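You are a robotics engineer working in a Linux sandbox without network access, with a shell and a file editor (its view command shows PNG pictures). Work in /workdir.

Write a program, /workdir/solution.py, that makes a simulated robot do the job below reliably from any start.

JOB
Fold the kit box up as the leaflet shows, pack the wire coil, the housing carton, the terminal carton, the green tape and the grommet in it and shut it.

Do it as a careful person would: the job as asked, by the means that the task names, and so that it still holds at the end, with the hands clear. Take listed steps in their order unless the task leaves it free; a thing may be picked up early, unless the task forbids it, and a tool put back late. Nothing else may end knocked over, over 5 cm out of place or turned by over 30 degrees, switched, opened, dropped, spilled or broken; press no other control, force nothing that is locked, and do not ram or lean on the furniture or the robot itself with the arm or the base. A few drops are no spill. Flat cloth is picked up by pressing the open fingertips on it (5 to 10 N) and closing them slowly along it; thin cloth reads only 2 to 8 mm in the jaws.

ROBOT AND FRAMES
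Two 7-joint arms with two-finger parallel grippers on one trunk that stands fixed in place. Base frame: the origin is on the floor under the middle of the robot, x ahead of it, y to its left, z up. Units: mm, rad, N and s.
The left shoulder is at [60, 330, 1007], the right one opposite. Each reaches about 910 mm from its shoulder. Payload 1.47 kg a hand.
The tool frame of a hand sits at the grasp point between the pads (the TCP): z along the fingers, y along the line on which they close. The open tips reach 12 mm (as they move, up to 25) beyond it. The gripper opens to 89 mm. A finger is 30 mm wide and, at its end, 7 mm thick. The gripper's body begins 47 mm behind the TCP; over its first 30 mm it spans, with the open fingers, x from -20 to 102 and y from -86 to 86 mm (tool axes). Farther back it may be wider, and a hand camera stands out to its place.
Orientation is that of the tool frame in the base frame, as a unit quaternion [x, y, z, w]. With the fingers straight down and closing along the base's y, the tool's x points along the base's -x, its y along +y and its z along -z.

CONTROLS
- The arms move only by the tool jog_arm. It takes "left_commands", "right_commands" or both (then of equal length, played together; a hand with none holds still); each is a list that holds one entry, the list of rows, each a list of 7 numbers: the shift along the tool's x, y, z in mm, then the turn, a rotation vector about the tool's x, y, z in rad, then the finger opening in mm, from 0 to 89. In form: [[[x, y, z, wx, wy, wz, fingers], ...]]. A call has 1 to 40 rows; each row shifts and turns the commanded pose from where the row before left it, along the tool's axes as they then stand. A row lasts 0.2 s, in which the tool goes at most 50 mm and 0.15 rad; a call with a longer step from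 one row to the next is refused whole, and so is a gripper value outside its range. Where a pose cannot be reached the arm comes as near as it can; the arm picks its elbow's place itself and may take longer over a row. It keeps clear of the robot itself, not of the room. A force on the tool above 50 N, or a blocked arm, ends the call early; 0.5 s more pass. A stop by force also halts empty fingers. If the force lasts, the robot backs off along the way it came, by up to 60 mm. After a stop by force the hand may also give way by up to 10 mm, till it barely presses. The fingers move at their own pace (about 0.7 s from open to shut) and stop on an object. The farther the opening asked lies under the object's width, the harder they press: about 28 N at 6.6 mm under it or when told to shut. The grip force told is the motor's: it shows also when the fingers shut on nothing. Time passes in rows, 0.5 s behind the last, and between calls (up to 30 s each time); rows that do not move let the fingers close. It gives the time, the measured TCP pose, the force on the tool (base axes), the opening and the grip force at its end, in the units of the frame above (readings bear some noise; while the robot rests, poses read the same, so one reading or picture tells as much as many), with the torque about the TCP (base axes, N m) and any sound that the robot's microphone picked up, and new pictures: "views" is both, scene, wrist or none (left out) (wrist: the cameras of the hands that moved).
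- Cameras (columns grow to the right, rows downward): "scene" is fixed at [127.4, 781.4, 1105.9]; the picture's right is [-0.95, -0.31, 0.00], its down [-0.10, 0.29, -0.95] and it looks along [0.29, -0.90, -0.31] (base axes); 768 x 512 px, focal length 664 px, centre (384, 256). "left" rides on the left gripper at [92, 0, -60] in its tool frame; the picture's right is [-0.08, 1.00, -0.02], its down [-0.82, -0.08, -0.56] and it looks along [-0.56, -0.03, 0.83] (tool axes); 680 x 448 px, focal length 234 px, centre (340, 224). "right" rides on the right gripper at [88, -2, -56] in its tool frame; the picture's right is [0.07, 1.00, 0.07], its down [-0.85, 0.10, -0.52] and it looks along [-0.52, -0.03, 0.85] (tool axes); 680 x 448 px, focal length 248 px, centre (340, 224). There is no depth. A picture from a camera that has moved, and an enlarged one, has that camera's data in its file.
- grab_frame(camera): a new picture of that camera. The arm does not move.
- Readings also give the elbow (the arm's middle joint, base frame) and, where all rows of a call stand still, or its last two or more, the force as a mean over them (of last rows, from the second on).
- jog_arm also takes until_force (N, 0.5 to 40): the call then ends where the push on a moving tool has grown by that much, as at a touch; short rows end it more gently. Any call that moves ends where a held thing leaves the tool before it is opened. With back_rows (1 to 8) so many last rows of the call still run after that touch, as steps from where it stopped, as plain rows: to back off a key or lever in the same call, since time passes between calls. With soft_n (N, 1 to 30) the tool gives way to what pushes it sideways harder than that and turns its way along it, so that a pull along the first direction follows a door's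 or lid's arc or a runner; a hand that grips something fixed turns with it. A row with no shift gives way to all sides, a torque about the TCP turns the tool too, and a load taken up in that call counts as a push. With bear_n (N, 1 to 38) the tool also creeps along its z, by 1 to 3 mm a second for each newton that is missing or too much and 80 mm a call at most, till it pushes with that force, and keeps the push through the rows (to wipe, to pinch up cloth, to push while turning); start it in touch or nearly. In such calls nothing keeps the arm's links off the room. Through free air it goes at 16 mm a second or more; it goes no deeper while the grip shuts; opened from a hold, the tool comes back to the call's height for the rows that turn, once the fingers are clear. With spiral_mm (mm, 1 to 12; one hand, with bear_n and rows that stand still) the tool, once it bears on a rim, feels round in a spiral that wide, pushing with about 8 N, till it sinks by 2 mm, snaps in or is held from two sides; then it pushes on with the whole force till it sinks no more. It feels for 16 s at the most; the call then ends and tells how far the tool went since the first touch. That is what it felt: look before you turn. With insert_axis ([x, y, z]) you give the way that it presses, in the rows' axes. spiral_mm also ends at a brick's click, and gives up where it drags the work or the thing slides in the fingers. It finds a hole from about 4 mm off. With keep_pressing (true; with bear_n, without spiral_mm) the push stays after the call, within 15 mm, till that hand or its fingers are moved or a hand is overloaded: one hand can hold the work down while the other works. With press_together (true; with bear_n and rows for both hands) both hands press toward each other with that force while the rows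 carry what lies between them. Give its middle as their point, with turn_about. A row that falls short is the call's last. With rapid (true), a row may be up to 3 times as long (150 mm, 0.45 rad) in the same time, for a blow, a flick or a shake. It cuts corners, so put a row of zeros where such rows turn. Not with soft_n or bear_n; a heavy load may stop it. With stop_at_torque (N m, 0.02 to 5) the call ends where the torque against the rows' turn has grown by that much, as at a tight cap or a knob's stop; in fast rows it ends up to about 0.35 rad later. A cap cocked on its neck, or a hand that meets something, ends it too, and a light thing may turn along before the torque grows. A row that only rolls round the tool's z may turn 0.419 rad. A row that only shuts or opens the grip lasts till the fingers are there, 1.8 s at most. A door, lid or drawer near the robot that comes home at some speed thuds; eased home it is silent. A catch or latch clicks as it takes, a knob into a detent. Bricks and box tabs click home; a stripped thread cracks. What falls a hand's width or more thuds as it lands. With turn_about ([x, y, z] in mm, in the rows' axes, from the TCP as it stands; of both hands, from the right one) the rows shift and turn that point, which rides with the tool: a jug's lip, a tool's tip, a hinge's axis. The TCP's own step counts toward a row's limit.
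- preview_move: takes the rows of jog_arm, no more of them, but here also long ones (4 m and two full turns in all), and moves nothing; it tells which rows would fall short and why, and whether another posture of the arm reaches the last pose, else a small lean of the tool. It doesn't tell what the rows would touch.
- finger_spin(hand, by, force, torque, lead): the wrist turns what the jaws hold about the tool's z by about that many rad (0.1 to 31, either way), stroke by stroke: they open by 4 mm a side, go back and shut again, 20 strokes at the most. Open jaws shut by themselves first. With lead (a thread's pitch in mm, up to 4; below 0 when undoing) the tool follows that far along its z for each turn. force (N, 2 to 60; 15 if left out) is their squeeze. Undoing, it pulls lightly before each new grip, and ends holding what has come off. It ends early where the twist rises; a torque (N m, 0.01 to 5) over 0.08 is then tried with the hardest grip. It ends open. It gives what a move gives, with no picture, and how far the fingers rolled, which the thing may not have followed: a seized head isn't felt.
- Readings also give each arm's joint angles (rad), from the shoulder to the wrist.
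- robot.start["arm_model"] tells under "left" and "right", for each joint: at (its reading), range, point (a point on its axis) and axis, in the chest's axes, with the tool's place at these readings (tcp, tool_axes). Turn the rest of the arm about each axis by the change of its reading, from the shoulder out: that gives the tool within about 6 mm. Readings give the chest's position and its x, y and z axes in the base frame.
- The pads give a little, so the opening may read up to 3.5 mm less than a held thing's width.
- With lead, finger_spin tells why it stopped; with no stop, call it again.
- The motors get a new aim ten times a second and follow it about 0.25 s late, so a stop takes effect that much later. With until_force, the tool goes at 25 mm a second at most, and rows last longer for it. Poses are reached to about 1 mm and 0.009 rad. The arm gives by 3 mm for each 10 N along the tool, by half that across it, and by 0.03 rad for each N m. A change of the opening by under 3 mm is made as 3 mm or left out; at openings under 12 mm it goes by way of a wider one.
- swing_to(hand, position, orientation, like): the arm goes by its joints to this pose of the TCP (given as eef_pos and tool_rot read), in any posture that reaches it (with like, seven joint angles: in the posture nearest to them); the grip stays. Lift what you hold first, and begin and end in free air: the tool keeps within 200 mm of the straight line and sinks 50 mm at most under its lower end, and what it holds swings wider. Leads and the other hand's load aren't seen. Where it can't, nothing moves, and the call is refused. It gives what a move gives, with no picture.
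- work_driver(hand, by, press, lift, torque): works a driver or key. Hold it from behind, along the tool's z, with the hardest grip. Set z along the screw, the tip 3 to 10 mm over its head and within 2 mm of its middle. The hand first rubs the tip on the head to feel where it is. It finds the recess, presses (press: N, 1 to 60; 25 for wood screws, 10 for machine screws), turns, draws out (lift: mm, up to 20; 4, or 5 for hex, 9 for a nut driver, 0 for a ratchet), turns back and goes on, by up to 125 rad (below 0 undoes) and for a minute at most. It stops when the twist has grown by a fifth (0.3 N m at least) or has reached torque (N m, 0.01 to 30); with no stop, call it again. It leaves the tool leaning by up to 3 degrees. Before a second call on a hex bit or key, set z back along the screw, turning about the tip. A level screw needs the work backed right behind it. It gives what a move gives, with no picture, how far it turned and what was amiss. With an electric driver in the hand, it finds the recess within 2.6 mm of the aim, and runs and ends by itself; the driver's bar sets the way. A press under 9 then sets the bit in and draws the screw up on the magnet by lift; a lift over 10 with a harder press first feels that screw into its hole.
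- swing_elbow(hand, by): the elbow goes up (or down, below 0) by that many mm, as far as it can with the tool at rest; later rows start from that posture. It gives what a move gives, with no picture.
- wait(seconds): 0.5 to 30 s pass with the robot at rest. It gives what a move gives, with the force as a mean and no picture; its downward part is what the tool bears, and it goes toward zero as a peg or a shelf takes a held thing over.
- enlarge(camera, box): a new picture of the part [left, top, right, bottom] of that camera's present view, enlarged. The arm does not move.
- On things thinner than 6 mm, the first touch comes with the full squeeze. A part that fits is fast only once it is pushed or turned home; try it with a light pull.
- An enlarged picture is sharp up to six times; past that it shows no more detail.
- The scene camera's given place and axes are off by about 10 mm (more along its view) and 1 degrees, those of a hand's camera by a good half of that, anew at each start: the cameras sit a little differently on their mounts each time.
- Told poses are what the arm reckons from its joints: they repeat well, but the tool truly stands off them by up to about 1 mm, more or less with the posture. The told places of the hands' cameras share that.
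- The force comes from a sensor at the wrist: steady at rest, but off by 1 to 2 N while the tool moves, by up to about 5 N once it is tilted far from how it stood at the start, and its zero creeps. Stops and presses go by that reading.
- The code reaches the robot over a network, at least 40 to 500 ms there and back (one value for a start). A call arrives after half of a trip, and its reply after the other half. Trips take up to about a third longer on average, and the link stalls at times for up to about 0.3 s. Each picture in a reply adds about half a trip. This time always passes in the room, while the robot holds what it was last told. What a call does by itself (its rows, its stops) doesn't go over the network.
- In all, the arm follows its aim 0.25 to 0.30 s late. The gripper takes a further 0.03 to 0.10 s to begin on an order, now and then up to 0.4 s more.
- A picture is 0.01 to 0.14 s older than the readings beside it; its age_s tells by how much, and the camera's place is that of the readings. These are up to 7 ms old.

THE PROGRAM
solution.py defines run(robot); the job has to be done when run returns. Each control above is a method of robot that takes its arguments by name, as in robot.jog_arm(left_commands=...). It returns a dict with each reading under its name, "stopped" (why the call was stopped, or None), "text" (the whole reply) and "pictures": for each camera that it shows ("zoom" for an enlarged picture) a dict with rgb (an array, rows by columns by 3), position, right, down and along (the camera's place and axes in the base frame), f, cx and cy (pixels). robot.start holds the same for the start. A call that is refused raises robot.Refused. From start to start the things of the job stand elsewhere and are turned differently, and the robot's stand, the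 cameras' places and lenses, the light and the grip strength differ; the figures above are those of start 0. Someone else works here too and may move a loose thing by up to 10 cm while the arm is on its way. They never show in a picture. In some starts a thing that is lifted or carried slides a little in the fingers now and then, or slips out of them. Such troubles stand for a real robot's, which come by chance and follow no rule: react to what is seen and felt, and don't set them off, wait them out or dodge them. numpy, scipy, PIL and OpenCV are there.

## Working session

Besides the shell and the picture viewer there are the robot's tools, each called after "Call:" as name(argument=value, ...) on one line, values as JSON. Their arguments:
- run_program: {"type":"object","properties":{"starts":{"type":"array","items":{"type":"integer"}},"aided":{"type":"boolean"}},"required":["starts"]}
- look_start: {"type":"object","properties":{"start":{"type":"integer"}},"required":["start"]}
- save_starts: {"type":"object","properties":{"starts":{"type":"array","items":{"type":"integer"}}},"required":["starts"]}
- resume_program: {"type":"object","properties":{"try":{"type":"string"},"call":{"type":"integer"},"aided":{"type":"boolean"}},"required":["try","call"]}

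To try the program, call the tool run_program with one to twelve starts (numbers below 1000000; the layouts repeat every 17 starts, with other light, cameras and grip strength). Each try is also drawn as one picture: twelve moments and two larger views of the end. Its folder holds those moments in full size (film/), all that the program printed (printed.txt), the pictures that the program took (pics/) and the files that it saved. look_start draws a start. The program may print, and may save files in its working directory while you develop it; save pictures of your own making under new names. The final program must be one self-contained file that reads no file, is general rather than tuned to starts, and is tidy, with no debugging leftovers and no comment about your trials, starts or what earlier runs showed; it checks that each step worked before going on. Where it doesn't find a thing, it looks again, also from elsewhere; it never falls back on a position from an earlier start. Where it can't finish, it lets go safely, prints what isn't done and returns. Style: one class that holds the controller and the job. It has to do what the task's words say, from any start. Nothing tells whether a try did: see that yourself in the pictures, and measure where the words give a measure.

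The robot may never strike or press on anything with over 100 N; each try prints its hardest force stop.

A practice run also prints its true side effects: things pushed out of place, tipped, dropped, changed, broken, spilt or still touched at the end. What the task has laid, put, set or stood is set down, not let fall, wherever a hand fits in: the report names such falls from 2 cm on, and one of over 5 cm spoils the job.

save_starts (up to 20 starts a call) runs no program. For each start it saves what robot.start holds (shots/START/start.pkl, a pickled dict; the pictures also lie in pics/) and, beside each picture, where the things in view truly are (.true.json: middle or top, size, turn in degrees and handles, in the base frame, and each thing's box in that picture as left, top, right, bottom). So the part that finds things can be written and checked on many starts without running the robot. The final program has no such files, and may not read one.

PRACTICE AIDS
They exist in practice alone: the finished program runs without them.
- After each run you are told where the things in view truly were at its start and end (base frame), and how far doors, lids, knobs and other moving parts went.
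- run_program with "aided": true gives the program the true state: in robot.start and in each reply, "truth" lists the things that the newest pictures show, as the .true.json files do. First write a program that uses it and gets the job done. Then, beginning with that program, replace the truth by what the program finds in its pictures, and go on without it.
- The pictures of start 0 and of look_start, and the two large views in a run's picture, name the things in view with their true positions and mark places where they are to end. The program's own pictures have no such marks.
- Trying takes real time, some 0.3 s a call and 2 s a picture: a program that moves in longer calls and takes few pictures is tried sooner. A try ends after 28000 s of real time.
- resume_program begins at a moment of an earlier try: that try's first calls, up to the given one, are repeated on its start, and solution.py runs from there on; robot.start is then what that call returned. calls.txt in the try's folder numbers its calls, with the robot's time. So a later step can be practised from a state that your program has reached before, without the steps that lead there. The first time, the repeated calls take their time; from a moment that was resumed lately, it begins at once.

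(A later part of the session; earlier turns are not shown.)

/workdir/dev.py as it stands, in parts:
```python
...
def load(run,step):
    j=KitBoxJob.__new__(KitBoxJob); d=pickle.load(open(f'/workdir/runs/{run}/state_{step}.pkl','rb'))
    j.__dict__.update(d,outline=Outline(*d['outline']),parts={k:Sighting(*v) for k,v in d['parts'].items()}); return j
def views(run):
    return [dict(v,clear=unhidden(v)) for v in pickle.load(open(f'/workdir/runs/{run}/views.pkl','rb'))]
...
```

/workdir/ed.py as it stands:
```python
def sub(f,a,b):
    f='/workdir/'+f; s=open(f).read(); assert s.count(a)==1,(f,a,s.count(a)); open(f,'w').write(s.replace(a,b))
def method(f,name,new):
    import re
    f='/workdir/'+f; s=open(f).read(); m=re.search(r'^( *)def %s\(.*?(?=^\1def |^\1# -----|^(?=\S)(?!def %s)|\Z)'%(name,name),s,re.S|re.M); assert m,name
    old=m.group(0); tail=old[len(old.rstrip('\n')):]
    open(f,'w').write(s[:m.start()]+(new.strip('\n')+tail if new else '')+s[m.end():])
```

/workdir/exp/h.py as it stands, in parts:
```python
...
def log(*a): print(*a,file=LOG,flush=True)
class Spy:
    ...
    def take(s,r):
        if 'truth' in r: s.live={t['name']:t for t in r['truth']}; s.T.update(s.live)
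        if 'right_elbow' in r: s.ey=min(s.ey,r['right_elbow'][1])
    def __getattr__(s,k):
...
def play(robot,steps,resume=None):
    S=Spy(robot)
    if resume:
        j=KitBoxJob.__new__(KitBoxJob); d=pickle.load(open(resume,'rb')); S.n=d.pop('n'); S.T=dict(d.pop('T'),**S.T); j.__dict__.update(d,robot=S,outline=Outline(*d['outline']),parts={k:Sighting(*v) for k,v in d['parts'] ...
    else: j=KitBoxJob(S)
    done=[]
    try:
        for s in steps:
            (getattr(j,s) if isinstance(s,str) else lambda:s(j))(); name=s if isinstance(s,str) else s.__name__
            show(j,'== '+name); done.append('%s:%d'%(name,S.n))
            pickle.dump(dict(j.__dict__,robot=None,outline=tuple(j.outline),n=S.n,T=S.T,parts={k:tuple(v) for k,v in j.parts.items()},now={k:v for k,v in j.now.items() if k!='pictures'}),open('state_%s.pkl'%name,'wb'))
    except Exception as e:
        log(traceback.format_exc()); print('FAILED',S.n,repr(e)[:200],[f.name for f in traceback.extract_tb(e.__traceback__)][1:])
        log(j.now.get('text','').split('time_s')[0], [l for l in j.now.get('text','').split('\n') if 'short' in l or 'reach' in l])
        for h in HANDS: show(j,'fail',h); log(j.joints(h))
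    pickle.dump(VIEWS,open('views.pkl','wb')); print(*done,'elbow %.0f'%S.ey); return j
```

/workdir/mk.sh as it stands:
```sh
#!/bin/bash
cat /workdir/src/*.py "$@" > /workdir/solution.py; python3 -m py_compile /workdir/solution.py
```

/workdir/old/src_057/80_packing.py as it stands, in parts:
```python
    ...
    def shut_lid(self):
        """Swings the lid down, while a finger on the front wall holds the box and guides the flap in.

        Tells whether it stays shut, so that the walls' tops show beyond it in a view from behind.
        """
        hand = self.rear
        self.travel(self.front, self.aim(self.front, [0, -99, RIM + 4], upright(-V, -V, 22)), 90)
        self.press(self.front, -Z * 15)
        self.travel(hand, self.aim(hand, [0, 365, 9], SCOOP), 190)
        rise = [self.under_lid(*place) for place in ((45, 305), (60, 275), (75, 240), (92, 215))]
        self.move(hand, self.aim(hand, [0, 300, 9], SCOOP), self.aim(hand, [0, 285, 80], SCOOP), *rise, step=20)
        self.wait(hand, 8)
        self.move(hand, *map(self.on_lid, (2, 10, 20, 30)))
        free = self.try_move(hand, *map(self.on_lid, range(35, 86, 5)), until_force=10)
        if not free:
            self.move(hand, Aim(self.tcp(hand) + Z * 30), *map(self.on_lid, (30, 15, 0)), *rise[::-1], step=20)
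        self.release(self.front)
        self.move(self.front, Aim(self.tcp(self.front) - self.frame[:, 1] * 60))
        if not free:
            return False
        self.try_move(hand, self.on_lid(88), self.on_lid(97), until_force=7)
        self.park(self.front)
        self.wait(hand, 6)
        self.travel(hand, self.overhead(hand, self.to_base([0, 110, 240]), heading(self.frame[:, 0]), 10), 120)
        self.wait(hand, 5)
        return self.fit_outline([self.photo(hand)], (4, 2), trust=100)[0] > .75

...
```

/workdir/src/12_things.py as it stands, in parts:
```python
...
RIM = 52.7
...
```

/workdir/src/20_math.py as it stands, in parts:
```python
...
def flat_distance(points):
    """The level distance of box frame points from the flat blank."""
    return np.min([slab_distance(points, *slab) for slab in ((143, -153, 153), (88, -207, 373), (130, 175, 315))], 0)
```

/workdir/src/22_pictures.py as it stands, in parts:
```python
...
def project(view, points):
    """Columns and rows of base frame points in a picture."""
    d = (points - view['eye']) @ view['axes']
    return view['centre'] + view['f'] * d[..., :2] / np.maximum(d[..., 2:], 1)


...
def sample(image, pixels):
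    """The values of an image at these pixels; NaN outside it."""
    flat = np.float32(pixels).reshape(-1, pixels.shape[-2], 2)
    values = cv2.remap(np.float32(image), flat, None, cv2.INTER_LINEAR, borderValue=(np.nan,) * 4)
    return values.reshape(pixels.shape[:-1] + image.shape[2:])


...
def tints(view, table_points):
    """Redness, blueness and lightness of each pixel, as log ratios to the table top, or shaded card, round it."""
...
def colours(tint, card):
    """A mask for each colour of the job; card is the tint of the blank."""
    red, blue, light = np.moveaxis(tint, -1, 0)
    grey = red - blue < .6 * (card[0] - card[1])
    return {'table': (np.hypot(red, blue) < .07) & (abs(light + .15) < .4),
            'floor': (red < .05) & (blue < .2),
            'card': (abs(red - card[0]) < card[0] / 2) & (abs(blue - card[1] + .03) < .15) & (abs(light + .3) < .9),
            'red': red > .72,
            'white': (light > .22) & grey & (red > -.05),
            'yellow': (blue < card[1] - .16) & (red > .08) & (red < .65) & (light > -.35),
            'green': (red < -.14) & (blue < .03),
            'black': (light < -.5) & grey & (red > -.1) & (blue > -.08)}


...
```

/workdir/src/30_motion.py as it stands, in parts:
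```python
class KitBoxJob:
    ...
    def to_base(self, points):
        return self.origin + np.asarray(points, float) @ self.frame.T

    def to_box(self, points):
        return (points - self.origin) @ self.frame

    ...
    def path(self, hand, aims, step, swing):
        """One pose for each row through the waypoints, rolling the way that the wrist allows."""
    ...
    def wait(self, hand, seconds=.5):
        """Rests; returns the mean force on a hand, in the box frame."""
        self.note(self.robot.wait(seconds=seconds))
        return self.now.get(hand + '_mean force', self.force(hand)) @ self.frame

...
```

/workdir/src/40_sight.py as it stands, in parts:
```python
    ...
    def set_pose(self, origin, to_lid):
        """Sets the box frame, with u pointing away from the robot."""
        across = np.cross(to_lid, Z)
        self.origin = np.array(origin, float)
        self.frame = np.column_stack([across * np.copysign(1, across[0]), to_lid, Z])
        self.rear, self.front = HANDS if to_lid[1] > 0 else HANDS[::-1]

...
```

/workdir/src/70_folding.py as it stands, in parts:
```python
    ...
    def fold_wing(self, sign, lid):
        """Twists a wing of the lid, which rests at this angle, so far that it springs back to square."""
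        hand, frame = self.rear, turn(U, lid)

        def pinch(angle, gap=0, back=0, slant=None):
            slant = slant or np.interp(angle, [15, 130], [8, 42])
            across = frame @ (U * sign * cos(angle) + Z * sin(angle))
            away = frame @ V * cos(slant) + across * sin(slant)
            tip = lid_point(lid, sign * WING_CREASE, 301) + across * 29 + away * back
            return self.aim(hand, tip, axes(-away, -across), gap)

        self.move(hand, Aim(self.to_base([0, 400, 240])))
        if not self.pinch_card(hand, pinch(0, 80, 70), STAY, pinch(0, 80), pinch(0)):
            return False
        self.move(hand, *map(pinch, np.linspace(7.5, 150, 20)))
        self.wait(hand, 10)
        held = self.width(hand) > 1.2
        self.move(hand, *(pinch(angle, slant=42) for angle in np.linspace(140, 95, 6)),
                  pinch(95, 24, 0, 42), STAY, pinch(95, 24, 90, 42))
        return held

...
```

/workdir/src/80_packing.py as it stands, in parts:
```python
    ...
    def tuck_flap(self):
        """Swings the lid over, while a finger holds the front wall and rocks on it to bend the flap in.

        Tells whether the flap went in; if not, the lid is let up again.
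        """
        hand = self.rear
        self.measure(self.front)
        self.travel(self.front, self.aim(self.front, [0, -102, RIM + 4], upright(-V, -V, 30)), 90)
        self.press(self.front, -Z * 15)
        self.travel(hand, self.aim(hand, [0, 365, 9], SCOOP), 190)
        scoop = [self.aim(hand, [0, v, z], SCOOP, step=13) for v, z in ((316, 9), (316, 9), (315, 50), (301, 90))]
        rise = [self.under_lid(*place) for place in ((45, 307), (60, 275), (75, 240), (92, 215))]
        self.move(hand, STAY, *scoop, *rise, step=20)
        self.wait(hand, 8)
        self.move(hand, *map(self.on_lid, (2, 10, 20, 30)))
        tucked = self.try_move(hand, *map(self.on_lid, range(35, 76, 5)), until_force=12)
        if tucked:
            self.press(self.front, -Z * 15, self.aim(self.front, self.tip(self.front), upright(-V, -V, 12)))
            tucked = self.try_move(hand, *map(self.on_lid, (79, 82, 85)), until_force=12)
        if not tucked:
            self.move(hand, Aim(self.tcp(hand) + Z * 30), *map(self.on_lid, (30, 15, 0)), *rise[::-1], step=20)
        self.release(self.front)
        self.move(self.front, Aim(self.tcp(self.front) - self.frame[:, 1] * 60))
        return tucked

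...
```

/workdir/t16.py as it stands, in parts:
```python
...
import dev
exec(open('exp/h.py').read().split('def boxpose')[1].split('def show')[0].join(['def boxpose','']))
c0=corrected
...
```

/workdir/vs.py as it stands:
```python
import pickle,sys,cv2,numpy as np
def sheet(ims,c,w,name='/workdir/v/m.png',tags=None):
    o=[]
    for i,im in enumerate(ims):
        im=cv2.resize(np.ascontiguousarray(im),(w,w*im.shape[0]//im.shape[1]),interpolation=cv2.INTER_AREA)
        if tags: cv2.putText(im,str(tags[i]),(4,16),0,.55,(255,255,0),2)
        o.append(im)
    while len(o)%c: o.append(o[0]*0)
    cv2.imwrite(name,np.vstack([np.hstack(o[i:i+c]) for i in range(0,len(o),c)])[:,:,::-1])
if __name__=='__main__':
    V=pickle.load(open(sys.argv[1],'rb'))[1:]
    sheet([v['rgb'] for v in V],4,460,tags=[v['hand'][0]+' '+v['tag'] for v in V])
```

```bash
cd /workdir; for s in 65 52 60; do echo == $s; sed -n '/== pack/,$p' runs/065_start$s/log.txt | grep -v '! short\|release\|wait' | cut -c1-110 | head -12; done; echo 53; sed -n '/== pack/,$p' runs/065_start53/log.txt | grep -v '! short\|release\|wait' | cut -c1-110 | head -16; echo 64;  sed -n '/== pack/,$p' runs/065_start64/log.txt | grep -v '! short\|release\|wait' | cut -c1-110 | head -18
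```

```text
== 65
245 t576 == pack  
248 t579   fit_outline  0.98  
250 t585     press r (-2.1 -101.9 50.4) F(-0.3 -3.4 14.7) w0.0/22  
252 t596     tuck_flap l (-0.0 104.7 119.7) F(-1.4 1.8 -0.5) w0.0/22 BW 87 lid 7 
254 t607     tuck_flap l (-0.2 48.0 161.1) F(-1.6 1.1 0.1) w0.0/22 lid 26 
255 t612     tuck_flap l (-0.1 -14.1 97.8) F(-3.7 5.9 6.6) w0.0/22 lw 89 lid 70 flap 76 
256 t615     press r (-2.4 -104.0 51.6) F(-1.2 -4.9 17.8) w0.0/21 lid 72 flap 92 
    stop: stopped in row 3 (left hand): the force 
257 t616     tuck_flap l (-0.3 -17.2 87.9) F(-1.1 2.2 1.2) w0.0/22 lid 76 flap 96 
258 t621     tuck_flap l (0.4 253.1 142.3) F(-1.1 -0.0 -0.7) w0.0/23  
260 t624     tuck_flap r (13.4 -165.7 81.2) F(-0.2 -1.1 0.4) w2.7/0 lw 87 
264 t634   fit_outline  0.98  
== 52
267 t599 == pack  
270 t602   fit_outline  0.90  
272 t608     press r (-3.5 -101.9 50.4) F(0.2 -0.0 15.2) w0.0/22  
274 t618     tuck_flap l (0.1 104.2 120.2) F(1.6 1.1 1.2) w0.0/22 BW 88 lid 7 
276 t629     tuck_flap l (-0.0 46.7 161.7) F(1.1 0.9 0.8) w0.0/22 lid 27 
277 t633     tuck_flap l (0.5 -14.7 98.2) F(-1.8 6.5 8.3) w0.0/22 lid 71 flap 76 
278 t636     press r (-3.5 -103.8 51.4) F(-3.6 -3.9 18.1) w0.0/22 lid 72 flap 92 
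    stop: stopped in row 3 (left hand): the force 
279 t638     tuck_flap l (-0.8 -17.7 88.3) F(0.1 3.0 4.3) w0.0/22 lid 76 flap 96 
280 t643     tuck_flap l (-0.1 252.3 141.0) F(1.2 -0.2 0.7) w0.0/20  
282 t645     tuck_flap r (12.4 -166.5 81.4) F(-0.2 0.6 0.6) w4.0/0  
286 t654   fit_outline  0.91  
== 60
307 t735 == pack  
310 t738   fit_outline  1.00  
312 t746     press r (-3.6 -101.7 50.0) F(1.8 -0.3 14.8) w0.0/22  
314 t757     tuck_flap l (-0.9 104.5 120.2) F(-0.5 1.9 0.2) w0.0/22 BW 87 lid 7 
316 t767     tuck_flap l (0.3 47.2 163.1) F(-0.1 2.2 0.3) w0.0/22 lid 26 
317 t772     tuck_flap l (-0.3 -14.8 99.4) F(-3.5 5.8 7.0) w0.0/22 lid 70 
318 t775     press r (-4.1 -102.9 51.2) F(-1.4 -3.2 16.7) w0.0/22 flap 93 
319 t777     tuck_flap l (-0.1 -22.3 76.1) F(0.0 0.6 1.7) w0.0/22 lid 84 flap 95 
321 t780     tuck_flap r (12.0 -165.8 81.7) F(0.4 -0.0 0.0) w2.7/0  
    stop: stopped in row 2 (left hand): the force 
322 t782     shut_lid l (1.1 -23.4 60.9) F(0.5 2.0 1.3) w0.0/22 lid 93 flap 87 box 3.0 -0.7 0.1
323 t783     shut_lid l (-1.2 -24.0 64.1) F(-0.2 1.1 0.4) w0.0/23  
53
286 t670 == pack  
289 t673   fit_outline  1.00  
291 t680     press r (-4.0 -102.7 49.9) F(-0.4 -2.1 15.7) w0.0/22  
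293 t692     tuck_flap l (-1.0 104.0 120.8) F(-1.5 0.4 -0.1) w0.0/22 BW 88 lid 7 
295 t702     tuck_flap l (-1.0 46.3 163.3) F(-1.5 0.4 0.1) w0.0/21 lid 26 flap 76 
    stop: stopped in row 5 (left hand): the force 
296 t705     tuck_flap l (-0.1 17.5 146.1) F(-0.6 0.9 1.0) w0.0/22 lid 40 box 3.2 -2.3 -1.2
297 t709     tuck_flap l (-0.0 254.9 141.8) F(-1.1 -0.9 -0.3) w0.0/22 lid 16 
299 t712     tuck_flap r (13.3 -162.2 81.7) F(-0.3 -0.9 -0.1) w4.1/0  
303 t723   fit_outline  1.00  box 0.7 0.2 0.2
305 t730     press r (-2.9 -102.0 50.1) F(1.0 -1.7 13.6) w0.0/22  
307 t741     tuck_flap l (1.6 105.7 120.3) F(-0.9 -0.3 0.0) w0.0/22 BW 77 lid 23 
309 t751     tuck_flap l (2.1 47.8 162.4) F(-1.2 -0.4 0.2) w0.0/23 lid 28 
    stop: stopped in row 5 (left hand): the force 
310 t754     tuck_flap l (2.6 19.0 145.7) F(-0.6 -0.2 1.1) w0.0/22 lid 40 box 2.6 -1.6 -1.0
311 t759     tuck_flap l (-0.1 253.8 140.6) F(-1.0 -0.9 -0.3) w0.0/23 lid 17 
64
278 t626 == pack  
281 t629   fit_outline  0.97  
283 t636     press l (-3.4 -103.1 49.7) F(1.1 -0.4 14.8) w0.0/22  
285 t646     tuck_flap r (0.7 105.7 117.7) F(-0.6 1.8 0.1) w0.0/22 BW 87 lid 7 
287 t657     tuck_flap r (1.0 48.5 159.6) F(-0.3 1.7 1.2) w0.0/22 lid 26 
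    stop: stopped in row 9 (right hand): the force
288 t662     tuck_flap r (1.3 -13.1 97.1) F(-0.1 1.5 1.4) w0.0/22 lid 71 flap 76 
289 t667     tuck_flap r (-0.4 254.5 141.8) F(0.2 1.2 0.5) w0.0/23 lid 34 
291 t670     tuck_flap l (11.7 -163.2 79.9) F(0.8 0.2 -0.2) w2.8/0  
295 t679   fit_outline  0.97  box 0.3 -0.7 -0.0
297 t685     press l (-2.8 -101.9 50.5) F(1.5 -0.6 14.5) w0.0/22  
299 t697     tuck_flap r (-1.4 104.0 121.9) F(0.5 1.3 0.5) w0.0/22 lid 43 
301 t707     tuck_flap r (-0.7 46.4 164.6) F(-0.2 0.9 0.6) w0.0/22 lid 47 
302 t711     tuck_flap r (-1.1 -16.1 100.1) F(-1.9 5.1 5.7) w0.0/22 lid 70 
303 t714     press l (-3.0 -103.3 51.6) F(0.6 -3.8 16.0) w0.0/22 flap 91 
304 t716     tuck_flap r (-0.9 -23.3 77.6) F(-0.4 1.1 1.9) w0.0/22 lid 82 flap 96 
306 t718     tuck_flap l (12.1 -163.9 81.3) F(0.8 0.2 -0.2) w2.8/0  
    stop: stopped in row 2 (right hand): the force
```

```bash
cd /workdir && grep -n 'RS \|rw \|lw ' runs/065_start53/log.txt | cut -c1-140 | head -24; python3 - <<'EOF'
import pickle,glob
for f in sorted(glob.glob('/workdir/runs/06[35]_start*/state_pack.pkl')):
    T=pickle.load(open(f,'rb'))['T']; print(f[14:25],*[T['kit box '+k]['now'] for k in ('left side','right side','left lid wing','right lid wing')])
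EOF
```

```text
39:113 t240     fold_side r (76.9 -24.2 30.6) F(5.8 1.6 5.6) w0.0/22 rbe -4 rfe -4 RS 137 box -1.0 -0.2 -0.4
40:115 t243     fold_side r (72.5 -24.4 25.6) F(8.3 1.5 12.3) w0.0/22 rbe -25 rfe -25 RS 146 
41:116 t244     fold_side r (71.2 -24.4 23.5) F(8.9 2.4 11.2) w0.0/22 rbe -36 rfe -37 RS 149 
42:117 t246     fold_side r (68.9 -24.5 19.2) F(7.9 2.7 7.6) w0.0/23 rbe -62 rfe -62 RS 156 
45:120 t258     fold_side r (126.5 -0.8 42.5) F(0.1 -0.3 -0.1) w0.0/23 rbe -33 rfe -33 RS 92 
51:130 t284     fold_ear r (56.7 -59.9 20.6) F(-0.6 -0.9 -0.2) w0.0/23 rfe 154 RS 87 
69:150 t334     roll_inner_wall r (0.5 -80.0 44.6) F(0.2 -1.6 3.1) w52.9/1 FW 78 in 11 lfe 95 LS 89 rfe 95 RS 89 top 90 
70:151 t335     roll_inner_wall r (0.8 -79.2 38.7) F(-1.0 -1.0 7.4) w52.9/2 in 15 LS 91 RS 91 
105:186 t432     fold_wing l (-59.9 262.9 125.6) F(-3.2 2.4 3.7) w3.3/26 lw 148 lid 4 flap -29 box 2.2 -2.2 -0.7
107:188 t447     fold_wing l (-77.7 276.9 223.7) F(-0.5 0.2 0.6) w24.1/0 lw 88 flap -14 box 1.1 -1.3 0.0
110:191 t458     fold_wing l (62.4 262.4 124.6) F(0.4 0.4 -0.1) w3.3/25 in 90 flap -29 rw 148 
112:193 t473     fold_wing l (79.3 276.0 223.0) F(-0.5 -0.1 -0.3) w24.1/0 flap -14 rw 88 
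063_start37 90.2 90.6 88.0 88.1
063_start40 89.9 90.0 87.5 88.4
063_start42 90.5 90.6 88.4 88.0
063_start45 90.4 90.5 88.2 88.1
063_start46 90.6 89.9 88.4 88.3
063_start47 90.8 90.5 88.6 88.0
063_start48 90.4 90.4 88.3 88.4
063_start49 90.3 90.4 88.4 88.1
063_start50 89.8 90.4 88.2 88.0
063_start51 89.3 90.6 88.3 88.6
065_start52 90.7 91.1 88.6 88.2
065_start53 89.9 91.5 88.3 88.5
065_start54 90.8 90.8 88.3 88.3
065_start55 90.3 90.3 88.0 87.6
065_start59 90.1 90.6 88.2 88.4
065_start60 90.1 90.6 88.4 88.3
065_start62 90.0 90.1 88.3 88.3
065_start64 90.3 90.3 88.2 88.0
065_start65 90.6 90.7 86.9 88.1
```

```bash
cd /workdir && for s in 56 58 64 59; do echo == $s; sed -n '/== fold_front/,/== fold_back/p' runs/065_start$s/log.txt | grep -v fold_ear | cut -c1-130 | tail -n +9; done
```

```text
== 56
150 t313   wait  0.21 -0.12 0.79 l (57.3 124.7 81.3) F(0.2 -0.0 0.9) w0.0/18  
153 t322   wait  0.83 0.32 0.57 l (-57.4 61.2 21.7) F(0.6 0.3 0.5) w0.0/18  
155 t326   wait  0.20 -0.16 0.21 l (-58.5 125.0 81.4) F(0.2 -0.1 0.2) w0.0/17  
157 t333     raise_back r (-1.1 -98.3 26.1) F(-0.9 1.0 -0.6) w9.6/22  box -0.4 -5.2 0.0 T21
158 t336     pinch_card l (0.9 320.5 158.8) F(-0.5 -0.4 1.6) w2.8/19  
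159 t339     raise_back l (1.0 318.9 120.6) F(0.5 -1.3 1.9) w2.8/19 lid 11 box 0.5 0.6 -0.1 T2
160 t342     raise_back l (0.2 75.1 253.4) F(0.1 0.9 -0.7) w2.8/19 flap -2 box 0.9 0.6 0.2 T1
161 t350   wait  -0.09 0.72 -0.87 l (0.4 75.2 253.7) F(-0.0 0.6 -0.9) w3.2/19 lid 9 
162 t354     raise_back l (1.1 358.9 185.6) F(-0.3 -0.6 1.9) w59.6/0 flap 0 box 0.1 0.6 0.1
162 t354 == fold_back  
== 58
149 t386   wait  -0.08 0.46 -0.56 l (-57.8 125.8 82.4) F(-0.1 0.4 -0.5) w0.0/19  
151 t393     raise_back r (-0.7 -99.6 27.6) F(0.4 -0.6 1.1) w9.5/24  box 1.8 -6.3 -0.1 T22
152 t396     pinch_card l (0.2 321.1 157.6) F(-0.3 0.9 -2.0) w3.2/21 lid -2 
153 t399     raise_back l (0.1 319.7 119.8) F(-0.4 -0.3 -2.2) w2.9/21 FW 90 lid 11 box 2.2 -0.2 0.1 T2
154 t403     raise_back l (0.5 75.6 252.4) F(0.3 1.4 -0.8) w2.9/20 flap -2 box 1.7 -1.1 -0.0 T1
155 t412   wait  0.46 1.46 -0.72 l (0.4 75.5 252.5) F(0.3 1.4 -0.9) w2.9/21 lid 9 
156 t416     raise_back l (-0.2 359.4 184.2) F(-0.2 0.7 -1.3) w59.9/0 flap -0 box 2.4 -0.8 -0.1
156 t416 == fold_back  
== 64
164 t349   wait  0.53 -0.08 -0.53 r (-57.6 125.4 82.1) F(0.7 -0.5 -0.7) w0.0/23  
167 t357   wait  1.11 -0.04 -0.10 r (-56.6 60.8 21.7) F(1.1 0.2 0.2) w0.0/22  
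169 t361   wait  -0.07 -0.07 0.08 r (-56.9 125.1 81.1) F(0.0 0.1 0.1) w0.0/23  
171 t368     raise_back l (0.3 -98.1 27.8) F(0.3 0.2 -0.9) w9.5/28 lid -2 box 0.9 -5.3 0.0 T22
172 t370     pinch_card r (-0.3 319.2 160.0) F(-0.5 1.2 0.4) w2.8/25  
173 t374     raise_back r (-0.2 318.0 121.2) F(0.3 -0.6 0.3) w2.8/25 lid 11 box 0.8 1.6 0.0 T2
174 t376     raise_back r (-0.0 74.5 253.2) F(0.8 0.4 -1.9) w3.1/25 flap -2 
175 t385   wait  0.93 0.61 -2.12 r (-0.1 74.0 253.6) F(0.8 0.7 -2.1) w2.8/25 lid 8 
176 t388     raise_back r (-0.9 357.1 185.8) F(0.1 1.3 0.1) w59.6/0 flap -0 box 0.8 0.6 0.1
176 t388 == fold_back  
== 59
162 t346   wait  -0.12 0.09 -0.64 l (-58.1 125.8 80.3) F(-0.1 0.1 -0.5) w0.0/17  
164 t352     raise_back r (1.0 -99.1 26.6) F(0.9 -0.9 0.2) w9.6/21 lid -2 box -0.0 -6.4 0.3 T22
165 t354     pinch_card l (-0.3 320.7 158.8) F(-0.6 0.9 -1.1) w2.9/18  
166 t358     raise_back l (-0.6 319.5 119.9) F(-0.8 0.6 -1.0) w2.9/18 lid 12 box -1.1 0.7 0.0 T2
167 t361     raise_back l (0.3 75.0 253.0) F(-0.9 0.9 -0.8) w3.2/18 flap -2 box -0.5 0.7 -0.2 T1
168 t370   wait  -0.60 0.59 -0.93 l (0.4 74.8 253.2) F(-0.6 0.6 -0.9) w3.2/18 lid 9 
169 t373     raise_back l (-0.2 358.6 184.9) F(-0.4 0.2 -1.2) w60.2/0 flap 0 box -0.7 0.1 -0.0
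169 t373 == fold_back  
```

```bash
cd /workdir && for s in 56 58; do echo == $s; sed -n '/== fold_lid/,$p' runs/065_start$s/log.txt | grep -v fit_outline | cut -c1-150 | head -22; done; echo == 61;  cut -c1-170 runs/065_start61/log.txt | head -22
```

```text
== 56
183 t432 == fold_lid  
186 t436   inspect wire coil [ 787. -381.] [75. 73.] d0.2 err [0.  0.1]   
190 t448   take wire coil [-22.7 -18.2  27.5] room6 w16.0 r (245.3 -302.9 3.7) F(-0.3 0.6 0.1) w13.6/13  
194 t457   set_down  True dz1.9 r (19.5 -17.4 7.6) F(-0.5 0.7 0.4) w13.6/14  
196 t459   transfer wire coil True [ 533. -156.] [75. 73.] d0.2 err [ 0.8 -2.2]  r (19.3 -18.1 73.1) F(-0.8 0.6 -0.4) w39.6/0  
199 t463   inspect wire coil [ 532. -154.] [77. 76.] d0.1 err [ 0.2 -0. ]   
199 t463   pack_part wire coil 2.1 [ 36.9 -36.   11.8]  
204 t470   inspect housing carton [711. 312.] [75. 52.] d0.3 err [-0.6 -1.4]   
208 t481   take housing carton [ 0.   0.  28.5] room12 w51.8 l (262.2 408.9 5.2) F(0.4 -0.0 0.3) w50.8/16  
   ! 209 stopped in row 22 (left hand): the held thing left the tool; the commanded pose is now the measured one thud
211 t489   set_down  False dz62.5 l (44.3 47.3 70.3) F(0.3 -0.0 0.9) w44.4/0 BW 9 
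213 t492   transfer housing carton False [711. 312.] [75. 52.] d0.3 err [107.4 231.6]  l (43.9 47.6 135.6) F(0.3 -0.3 -0.2) w52.4/0  
225 t507   seek housing carton  
228 t510   inspect housing carton [604.  80.] [75. 52.] d0.4 err [-0.4 -0.3]   
231 t522   take housing carton [-0.1 -6.  27.6] room2 w74.9 l (132.6 188.8 13.5) F(-0.1 -0.2 2.8) w77.2/13 BW 4 lid -2 rw 90 box -13.4 9.7 -6.6
235 t531   set_down  True dz1.9 l (190.6 359.4 13.9) F(-0.2 -0.1 0.4) w77.2/13  box 44.7 180.2 -6.6 T1
237 t534   transfer housing carton True [645. 255.] [75. 52.] d0.4 err [-1. -1.]  l (189.4 358.1 81.5) F(0.1 0.3 -0.8) w85.6/0 BW 5 box 44.3 180.2 -6.
240 t539   inspect housing carton [646. 256.] [75. 52.] d0.4 err [ 0.2 -0.3]   
244 t547   take housing carton [ 0.   0.  28.5] room7 w52.1 l (193.3 360.1 6.1) F(0.3 0.1 0.4) w50.8/13  
257 t567   set_down  True dz-1.0 l (44.8 34.6 7.6) F(0.6 -0.4 0.6) w50.8/14  
259 t569   transfer housing carton True [530. -71.] [75. 52.] d0.4 err [-1.6 10.6]  l (45.2 35.2 73.0) F(0.4 -0.1 0.0) w59.2/0  
263 t577   inspect housing carton [532. -82.] [76. 52.] d0.4 err [-0.1 -0.3]   
== 58
176 t502 == fold_lid  
179 t507   inspect wire coil [ 750. -288.] [87. 83.] d0.4 err [-0.8  0.1]   
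183 t518   take wire coil [-29.7  12.7  26.9] room8 w18.3 r (216.6 -170.8 2.7) F(0.4 -0.2 0.4) w14.4/13  
187 t528   set_down  True dz0.4 r (15.5 -15.0 5.4) F(0.2 -0.5 0.8) w14.4/12  
189 t532   transfer wire coil True [ 568. -114.] [87. 83.] d0.4 err [ 1.9 -0. ]  r (15.5 -15.2 70.8) F(0.4 -0.2 0.3) w40.3/0  
192 t536   inspect wire coil [ 565. -114.] [90. 87.] d1.0 err [-1.2  0.4]   
192 t536   pack_part wire coil 2.9 [ 36.4 -38.2  10.5]  
196 t544   inspect housing carton [676. 359.] [66. 46.] d0.2 err [-0.   1.1]  BW 10 
200 t554   take housing carton [ 0.   0.  29.4] room14 w45.7 l (64.5 446.1 6.3) F(0.2 0.6 -0.6) w44.8/22  
204 t566   set_down  True dz0.9 l (44.3 46.8 9.5) F(0.4 0.8 -0.5) w44.8/22  
206 t569   transfer housing carton True [588. -31.] [66. 46.] d0.2 err [-0.   0.7]  l (44.1 46.3 75.6) F(0.2 1.0 -0.3) w52.7/0  
210 t578   inspect housing carton [587. -32.] [67. 45.] d0.5 err [-0.9 -0.2]   
210 t578   pack_part housing carton 2.4 [43.7 45.3 17.5]  
213 t584   inspect terminal carton [ 560. -380.] [68. 46.] d0.4 err [-1.   0.3]   
217 t593   take terminal carton [ 0.   0.  29.3] room14 w46.3 r (73.3 -303.6 5.4) F(0.1 -0.1 1.0) w43.2/13  
221 t604   set_down  True dz-0.3 r (-45.4 -47.1 8.2) F(0.2 -0.3 0.3) w43.2/12  
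223 t607   transfer terminal carton True [ 485. -110.] [68. 46.] d0.4 err [ 0.2 -0.5]  r (-46.4 -47.8 73.9) F(0.5 -0.8 0.1) w50.8/0  
236 t628   seek terminal carton  
250 t652   seek terminal carton  
264 t678   seek terminal carton  
278 t704   seek terminal carton  
292 t729   seek terminal carton  
== 61
31 t68   fit_outline  0.92  box 0.3 0.3 0.1
31 t68   survey  dz 0.3 [ 808. -369.] [79. 78.] d0.6 err [ 0.4 -1. ]  | [ 557. -382.] [72. 49.] d0.4 err [-0.3  0.1]  | [750. 328.] [68. 47.] d0.8 err [-3.9 -0.7]  | [533
31 t68 == survey  
31 t68   work_pose  [ 640.4 -123.1  732.3] 0 -> [560.4 146.9 732.3] 4 strain 31  
34 t74   inspect terminal carton [754. 329.] [63. 44.] d0.2 err [ 0.3 -0.1]   
38 t84   take terminal carton [ 0.   0.  29.6] room9 w43.8 l (116.8 450.8 6.8) F(0.7 0.5 1.5) w40.7/15  
42 t93   set_down  True dz1.2 l (97.4 532.3 7.0) F(0.0 0.2 0.4) w40.7/15  
44 t97   transfer terminal carton True [735. 410.] [63. 44.] d0.2 err [0. 0.]  l (97.8 532.7 74.8) F(0.5 0.6 0.1) w47.9/0  
47 t101   inspect green tape [532. 347.] [55. 55.] d0.2 err [ 0.4 -0.4]   
52 t110   take green tape None room14 w55.2 l (-105.2 469.7 2.7) F(0.1 0.4 -0.3) w43.9/0  
54 t113   transfer green tape False [532. 347.] [55. 55.] d0.2 err [ 34.4 -68.4]  l (-105.7 470.1 68.2) F(0.5 -0.0 -0.1) w51.8/0  
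60 t120   inspect green tape [499. 415.] [55. 55.] d0.2 err [0.5 0.4]   
63 t126   take green tape [ 0.  0. 25.] room14 w55.1 l (-137.2 540.0 3.5) F(-0.1 0.2 2.6) w54.7/18  
67 t136   set_down  True dz0.6 l (112.3 456.4 3.5) F(0.5 0.2 0.3) w54.7/18  
69 t139   transfer green tape True [750. 335.] [55. 55.] d0.2 err [2. 1.]  l (112.0 457.0 69.8) F(0.2 0.4 0.1) w62.6/0  
72 t142   inspect green tape [749. 334.] [56. 55.] d0.1 err [ 1.2 -0.2]   
75 t150   take green tape [ 0.   0.  25.1] room9 w54.8 l (111.2 456.1 3.6) F(0.2 0.4 0.0) w54.4/19  
79 t158   set_down  True dz0.5 l (112.8 457.1 3.5) F(0.2 0.2 0.2) w54.4/19  
81 t161   transfer green tape True [750. 335.] [56. 55.] d0.1 err [0. 0.]  l (112.4 457.4 69.6) F(0.4 0.2 -0.2) w62.6/0  
84 t165   inspect green tape [751. 335.] [56. 55.] d0.1 err [0.7 0. ]   
87 t173   take green tape [ 0.  0. 25.] room9 w54.9 l (113.1 457.7 2.6) F(0.5 -0.0 0.4) w54.4/19  
91 t180   set_down  True dz-0.1 l (112.1 457.5 2.8) F(0.5 -0.0 0.0) w54.4/19  
```

```bash
cd /workdir && cat t23.py && python3 t23.py 065_start58:226
```

```text
from dev import *
ims=[]
for a in sys.argv[1:]:
    run,n=a.split(':'); j=load(run,'survey'); v=min(views(run),key=lambda v:abs(v['n']-int(n)))
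    j.set_pose(v['origin'],v['frame'][:,1]); v=j.classify(v); ims+=[v['rgb'],paint(v)]
    print(run,v['n'],[(k,['%.1f'%s.doubt for s in sightings(v,k,j.origin[2])]) for k in PARTS])
sheet(ims,2,500)
065_start58 226 [('wire coil', ['1.6']), ('housing carton', []), ('terminal carton', []), ('green tape', []), ('grommet', [])]
```

View /workdir/v/m.png

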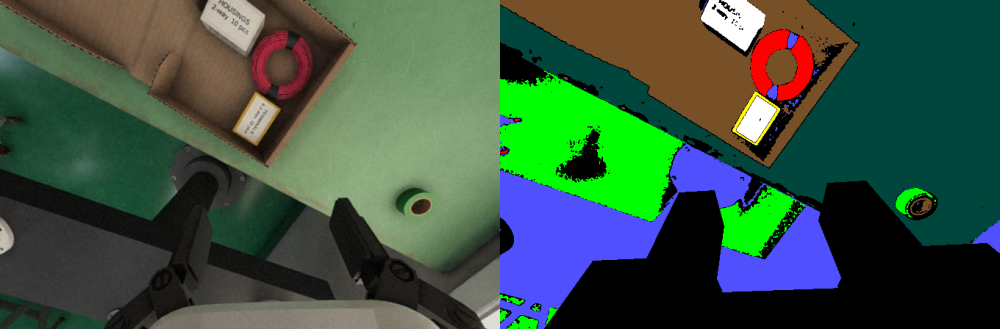

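```bash
cd /workdir && cat t22.py; python3 - <<'EOF'
from dev import *
run='065_start58'; j=load(run,'survey'); v=min(views(run),key=lambda v:abs(v['n']-226)); j.set_pose(v['origin'],v['frame'][:,1])
t=tints(v,j.bare[flat_distance(j.to_box(j.bare))>5]); print(j.card_tint)
for p in [(-45,-82,3),(-45,-78,3),(-20,-84,3),(-45,-90,30),(-85,-50,3),(-45,-15,3),(-5,-70,3),(-45,30,3)]:
    px=project(v,j.to_base(np.array(p)+np.random.randn(30,3)*[1,1,0])); print(p,np.nanmean(sample(t,px),0),np.nanstd(sample(t,px),0),np.nanmean(sample(v['clear'],px),0))
EOF
```

```text
# every saved full-run view: sightings against truth
from dev import *
import os,collections
bad=0;n=0
for run in sys.argv[1:]:
    run=os.path.basename(run)
    if not os.path.exists(f'runs/{run}/state_survey.pkl'): continue
    j=load(run,'survey')
    for v in views(run)[8:]:
        j.set_pose(v['origin'],v['frame'][:,1]); v=j.classify(v)
        for name in PARTS:
            t=v['truth'].get(name); S=[s for s in sightings(v,name,j.origin[2]) if look_up(j.inland,s.middle[None])>-5]
            err=[np.linalg.norm((s.middle-t['centre'])[:2]) if t else 999 for s in S]
            for s,e in zip(S,err):
                if s.doubt<2 and e>3+5*s.doubt: print(run,v['n'],name,'FALSE' if e>30 else 'off','d%.1f e%.0f'%(s.doubt,e),j.to_box(s.middle)[:2].round(),np.round(s.size))
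            if t and np.linalg.norm((v['eye']-t['centre'])[:2])<30:
                n+=1
                if not any(e<5 for e in err): print(run,v['n'],name,'MISSED')
print(n)
[ 0.42  0.04 -0.11]
(-45, -82, 3) [ 0.41  0.07 -1.45] [0.03 0.04 0.03] [27.45 20.33 13.94]
(-45, -78, 3) [ 0.42  0.05 -1.48] [0.02 0.08 0.03] [25.84 18.68 12.36]
(-20, -84, 3) [ 0.38  0.09 -1.23] [0.01 0.03 0.03] [36.35 28.33 20.63]
(-45, -90, 30) [ 0.45  0.09 -1.1 ] [0.02 0.01 0.06] [48.2  35.03 26.12]
(-85, -50, 3) [ 0.48 -0.26 -0.84] [0.02 0.08 0.27] [54.09 39.   18.02]
(-45, -15, 3) [ 0.41  0.07 -0.32] [0.01 0.01 0.02] [76.37 61.06 46.48]
(-5, -70, 3) [ 0.39  0.06 -1.27] [0.   0.02 0.03] [33.29 25.74 17.9 ]
(-45, 30, 3) [0.45 0.04 0.11] [0.   0.01 0.01] [119.63  93.71  69.87]
```

```bash
cd /workdir && python3 - <<'EOF'
from ed import *
sub('src/80_packing.py','range(35, 76, 5)','range(35, 71, 5)')
sub('src/80_packing.py','(79, 82, 85)','(74, 78, 82)')
sub('src/80_packing.py','[0, -102, RIM + 4]','[0, -99, RIM + 4]')
sub('src/70_folding.py','> 147:','> 145:')
sub('src/70_folding.py','np.linspace(7.5, 150, 20)','np.linspace(7.5, 154, 20)')
sub('src/22_pictures.py','(abs(light + .3) < .9)','(abs(light + .6) < 1.2)')
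sub('exp/h.py',"s.ey=0;","s.ey=(0,0);")
sub('exp/h.py',"s.ey=min(s.ey,r['right_elbow'][1])","s.ey=min(s.ey,(r['right_elbow'][1],s.n))")
sub('exp/h.py',"'elbow %.0f'%S.ey","'elbow %.0f@%d'%S.ey")
EOF
cat > exp/rs.py <<'EOF'
def run(robot):
    j=play(robot,['fold_lid','shut','let_go'],resume='/workdir/runs/065_start53/state_fold_back.pkl'); j.wait('left',20)
EOF
./mk.sh exp/h.py exp/rs.py; head -c 600 runs/065_start62/calls.txt; ls runs/065_start62
```

```text
1 0.9 s jog_arm
2 6.5 s jog_arm
3 7.8 s wait
4 8.2 s grab_frame
5 9.7 s wait
6 10.1 s grab_frame
7 12.0 s jog_arm
8 13.4 s wait
9 13.8 s grab_frame
10 15.3 s wait
11 15.6 s grab_frame
12 19.2 s jog_arm
13 21.4 s jog_arm
14 23.3 s swing_to
15 27.4 s jog_arm
16 31.0 s jog_arm
17 34.9 s jog_arm
18 36.3 s wait
19 36.6 s grab_frame
20 42.3 s jog_arm
21 43.6 s wait
22 44.0 s grab_frame
23 47.5 s jog_arm
24 49.1 s swing_to
25 52.6 s jog_arm
26 56.2 s jog_arm
27 60.1 s jog_arm
28 61.5 s wait
29 61.8 s grab_frame
30 67.5 s jog_arm
31 68.8 s wait
32 69.1 s grab_frame
33 73.6 s jog_arm
34 77.4 s jog_arm
calls.txt
film
film.png
log.txt
pics
printed.txt
solution.py
state_fold_back.pkl
state_fold_front.pkl
state_fold_lid.pkl
state_fold_sides.pkl
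state_lay_out.pkl
state_pack.pkl
state_survey.pkl
views.pkl
```

Call:
resume_program(try="065_start53", call=183, aided=true)

```text
start 53: the program ran to its end; ended at 675 s after 62 calls; force stops 0; side effects: none; picture: runs/066_start53/film.png
truly, at the start (base frame, mm): kit box middle [533.0, -202.0, 735.0], turned -17.0 degrees; wire coil middle [719.0, -567.0, 742.0]; kit box inside top [533.0, -201.0, 737.0], turned -17.0 degrees; housing carton middle [651.0, 191.0, 749.0], turned 66.0 degrees; terminal carton middle [534.0, -542.0, 747.0], turned 20.0 degrees; green tape middle [436.0, -467.0, 743.0], turned 23.0 degrees; grommet middle [432.0, 13.0, 748.0], turned -151.0 degrees; kit box left back ear middle [456.0, -52.0, 735.0], turned to 0.0 degrees (shut 90.0, open 0.0); kit box left lid wing middle [500.0, 61.0, 735.0], turned to 0.0 degrees (shut 90.0, open 0.0); kit box back wall middle [568.0, -85.0, 735.0], turned to -0.0 degrees (shut 90.0, open 0.0); kit box left side middle [420.0, -168.0, 735.0], turned to 0.0 degrees (shut 90.0, open 0.0); kit box lid middle [602.0, 27.0, 735.0], turned to 0.0 degrees (shut 90.0, open 0.0); kit box inner wall middle [481.0, -374.0, 735.0], turned to 0.0 degrees (shut 90.0, open 0.0); kit box right back ear middle [680.0, -119.0, 735.0], turned to 0.0 degrees (shut 90.0, open 0.0); kit box wall top middle [489.0, -347.0, 735.0], turned to -0.0 degrees (shut 90.0, open 0.0); kit box right lid wing middle [705.0, -1.0, 735.0], turned to 0.0 degrees (shut 90.0, open 0.0)
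truly, at the end (base frame, mm): kit box middle [519.0, -118.0, 735.0], turned -10.0 degrees; wire coil middle [719.0, -567.0, 742.0]; kit box inside top [519.0, -116.0, 737.0], turned -10.0 degrees; housing carton middle [726.0, 270.0, 749.0], turned 67.0 degrees; terminal carton middle [534.0, -542.0, 747.0], turned 20.0 degrees; green tape middle [436.0, -467.0, 743.0], turned 23.0 degrees; grommet middle [449.0, 341.0, 748.0], turned -153.0 degrees; kit box lid flap middle [557.0, 90.0, 942.0], turned to 77.8 degrees (shut 90.0, open 0.0); kit box wall top middle [502.0, -209.0, 786.0], turned to 88.9 degrees (shut 90.0, open 0.0); kit box lid middle [551.0, 60.0, 849.0], turned to 17.8 degrees (shut 90.0, open 0.0); kit box front wall middle [501.0, -213.0, 761.0], turned to 89.5 degrees (shut 90.0, open 0.0); kit box inner wall middle [503.0, -206.0, 761.0], turned to 90.3 degrees (shut 90.0, open 0.0); kit box right front ear middle [563.0, -220.0, 760.0], turned to 89.6 degrees (shut 90.0, open 0.0); kit box left front ear middle [441.0, -198.0, 761.0], turned to 89.6 degrees (shut 90.0, open 0.0); kit box left lid wing middle [463.0, 61.0, 862.0], turned to 88.6 degrees (shut 90.0, open 0.0); kit box right lid wing middle [635.0, 29.0, 862.0], turned to 87.4 degrees (shut 90.0, open 0.0)
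truly, parts that move: kit box left back ear turns from 90 (shut) to 0 (open) degrees: 0 at the start, -37.3 to 155.2 on the way, 87.8 at the end; kit box left lid wing turns from 90 (shut) to 0 (open) degrees: 0 at the start, 0 to 148.8 on the way, 88.6 at the end; kit box back wall turns from 90 (shut) to 0 (open) degrees: -0 at the start, -0 to 87.2 on the way, 76.5 at the end; kit box left side turns from 90 (shut) to 0 (open) degrees: 0 at the start, 0 to 148.9 on the way, 89.8 at the end; kit box lid turns from 90 (shut) to 0 (open) degrees: 0 at the start, -1.7 to 40 on the way, 17.8 at the end; kit box inner wall turns from 90 (shut) to 0 (open) degrees: 0 at the start, 0 to 109.3 on the way, 90.3 at the end; kit box right back ear turns from 90 (shut) to 0 (open) degrees: 0 at the start, -64.7 to 155.2 on the way, 88 at the end; kit box wall top turns from 90 (shut) to 0 (open) degrees: -0 at the start, -0 to 91.4 on the way, 88.9 at the end
FAILED 244 RuntimeError('the lid did not shut') ['shut', 'insist']
fold_lid:203 elbow -342@216
```

```bash
cd /workdir && grep -v '! short\|release\|wait' runs/066_start53/log.txt | cut -c1-130
```

```text
184 t425     fold_wing l (0.2 382.8 229.1) F(-0.5 -0.6 -0.8) w59.9/0  
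185 t428     pinch_card l (-115.4 268.4 113.1) F(-1.2 -1.2 -1.1) w3.0/24  
186 t435     fold_wing l (-59.2 263.4 125.0) F(-3.6 3.0 4.6) w3.7/25 lw 149 lid 4 flap -32 box 2.9 -2.7 -0.5 T1
188 t450     fold_wing l (-78.0 275.9 223.9) F(-0.5 -0.2 0.1) w24.1/0 lw 89 flap -16 box 1.1 -1.2 -0.0 T1
189 t452     fold_wing l (-0.1 394.2 217.1) F(-0.4 -0.3 0.7) w24.1/0  
190 t456     pinch_card l (116.7 267.5 113.8) F(-0.9 -0.4 -0.1) w3.0/25  
191 t464     fold_wing l (61.9 264.7 124.7) F(1.5 0.9 1.8) w3.7/25 in 90 flap -32 rw 148 box 0.8 -1.4 0.6 T2
193 t479     fold_wing l (80.0 274.5 223.9) F(-0.6 -0.3 0.4) w24.1/0 flap -16 rw 88 box 1.7 -1.3 0.2 T1
194 t481     fold_flap l (2.4 413.7 216.6) F(-0.4 -0.1 0.3) w24.1/0  
195 t486     pinch_card l (1.1 305.8 138.4) F(-1.7 -2.9 -0.6) w3.3/25 lid -1 flap -0 box 1.5 -0.3 0.2 T1
196 t490     fold_flap l (1.9 318.9 26.6) F(2.0 -5.4 0.3) w3.3/24 flap 132 
198 t502     fold_flap l (0.4 303.9 167.9) F(-0.0 -0.4 0.7) w24.1/0 flap 78 box 1.3 -1.2 0.0 T1
203 t510   fit_outline  1.00 top 89 box 0.5 -0.2 -0.1
203 t510 == fold_lid  
206 t513   fit_outline  1.00  
208 t520     press r (-4.1 -99.4 51.9) F(-0.1 -1.8 15.4) w0.0/22  
210 t532     tuck_flap l (2.0 105.0 120.4) F(-1.1 0.4 0.1) w0.0/22 BW 87 lid 7 
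212 t542     tuck_flap l (1.8 47.7 162.8) F(-1.1 0.4 0.2) w0.0/22 lid 26 box 0.4 -0.5 0.0 T1
    stop: stopped in row 5 (left hand): the force 
213 t545     tuck_flap l (2.9 17.9 145.9) F(0.1 1.4 0.9) w0.0/22 lid 40 box 2.2 -2.0 -1.0
214 t550     tuck_flap l (-0.2 253.9 141.6) F(-1.0 -0.6 -0.3) w0.0/23 lid 16 
216 t552     tuck_flap r (12.3 -159.2 82.8) F(0.0 -0.7 -0.2) w4.1/0  
220 t563   fit_outline  1.00  box 0.5 0.0 0.1
222 t570     press r (-2.1 -98.9 51.9) F(-0.1 -1.7 15.2) w0.0/21  
224 t581     tuck_flap l (0.9 105.2 119.9) F(-0.7 -0.0 0.2) w0.0/23 BW 77 lid 24 
226 t592     tuck_flap l (1.0 47.2 162.7) F(-0.7 -0.4 0.2) w0.0/22 lid 28 
    stop: stopped in row 5 (left hand): the force 
227 t595     tuck_flap l (1.6 18.8 145.3) F(-0.1 1.6 1.0) w0.0/22 lid 40 box 1.9 -1.0 -0.6
228 t599     tuck_flap l (-0.9 253.6 142.7) F(-0.9 -0.7 -0.1) w0.0/22 lid 17 
230 t602     tuck_flap r (13.8 -158.5 82.7) F(-0.1 -0.7 -0.5) w4.1/0  
234 t613   fit_outline  1.00  box 0.6 -0.1 -0.0
236 t621     press r (-2.5 -98.6 52.3) F(-0.0 -1.7 14.6) w0.0/22  
238 t632     tuck_flap l (-0.1 104.4 120.9) F(-1.1 -0.1 0.2) w0.0/22 lid 25 
240 t642     tuck_flap l (0.3 46.9 163.1) F(-1.2 -0.1 -0.1) w0.0/22 lid 29 
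    stop: stopped in row 5 (left hand): the force 
241 t645     tuck_flap l (1.3 18.3 145.8) F(-0.9 2.0 1.6) w0.0/22 lid 40 box 2.0 -0.8 -0.8
242 t650     tuck_flap l (-1.4 254.3 142.3) F(-1.1 -0.6 -0.4) w0.0/23 lid 18 
244 t654     tuck_flap r (13.0 -157.5 82.2) F(0.0 -0.8 0.0) w4.1/0  
Traceback (most recent call last):
  File "solution.py", line 1409, in play
    (getattr(j,s) if isinstance(s,str) else lambda:s(j))(); name=s if isinstance(s,str) else s.__name__
    ~~~~~~~~~~~~~~~~~~~~~~~~~~~~~~~~~~~~~~~~~~~~~~~~~~~~^^
  File "solution.py", line 1296, in shut
    insist('the lid did not shut', self.shut_lid)
    ~~~~~~^^^^^^^^^^^^^^^^^^^^^^^^^^^^^^^^^^^^^^^
  File "solution.py", line 67, in insist
    raise RuntimeError(failure)
RuntimeError: the lid did not shut

 []
244 t654 fail l (-1.3 254.5 142.3) F(-0.9 -0.5 -0.3) w0.0/23  
[-0.5  0.4  0.7  1.9  0.6  1.  -2. ]
244 t654 fail r (13.0 -157.5 82.2) F(0.0 -0.8 0.0) w4.1/0  
[-0.1  0.1  0.   2.3  0.8  0.8  1. ]
```

```bash
cd /workdir && python3 - <<'EOF'
from ed import *
sub('src/70_folding.py','np.linspace(7.5, 154, 20)','np.linspace(7.5, 150, 20)')
import re,glob,pickle,numpy as np,os
for f in sorted(glob.glob('runs/06[35]_start*/log.txt')):
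    p=f.replace('log.txt','state_fold_lid.pkl')
    if not os.path.exists(p): continue
    T=pickle.load(open(p,'rb'))['T']; out=[]
    for k,n in (('LS','left side'),('RS','right side')):
        s=[]
        for l in open(f):
            m=re.search(r'fold_side \w \((\S+) \S+ (\S+)\) F\((\S+) \S+ (\S+)\).* %s (\d+)'%k,l)
            if m and int(m[5])>138: s.append('%s(%.0f)'%(m[5],np.degrees(np.arctan2(float(m[2])-1.4,abs(float(m[1]))-107.1))))
        out.append(' '.join(s)+' >%.1f'%T['kit box '+n]['now'])
    print(f[14:16],' | '.join(out))
EOF
```

```text
37 147(148) 148(149) >90.2 | 146(145) 149(148) 156(155) >90.7
40 147(148) >89.9 | 146(146) 148(149) 153(153) >90.0
42 148(148) 150(150) >90.5 | 146(146) 150(150) >90.6
45 148(149) >90.4 | 146(145) 150(148) >90.5
46 148(147) 150(150) >90.6 | 145(145) 148(148) 154(153) >89.9
47 145(147) 149(150) 155(155) >90.8 | 148(148) 150(150) >90.5
48 148(149) 150(151) >90.4 | 146(146) 151(150) 153(152) >90.4
49 147(148) 150(149) >90.3 | 146(147) 150(151) >90.4
50 147(148) 148(149) >89.8 | 146(144) 149(148) >90.4
51 145(148) 147(149) >89.3 | 146(144) 149(147) 154(151) >90.6
52 148(148) 150(150) >90.7 | 145(145) 148(148) 155(154) >91.1
53 147(149) >89.9 | 146(145) 149(148) 156(155) >91.5
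54 147(148) 149(150) >90.8 | 145(146) 149(149) 155(155) >90.9
55 147(148) 150(150) >90.3 | 146(145) 149(148) 156(155) >90.3
56 148(148) 149(150) >90.1 | 146(146) 149(149) 153(153) >90.2
58 146(149) 149(150) >90.3 | 146(145) 150(149) 153(151) >90.3
59 147(147) 148(149) >90.1 | 146(147) 149(150) 155(156) >90.6
60 146(148) 149(151) >90.1 | 146(145) 149(148) 154(153) >90.6
62 147(150) >90.0 | 146(144) 150(147) 156(153) >90.1
64 145(144) 149(148) 155(153) >90.3 | 148(148) 150(150) >90.3
65 148(149) 150(151) >90.6 | 146(145) 150(149) >90.7
```

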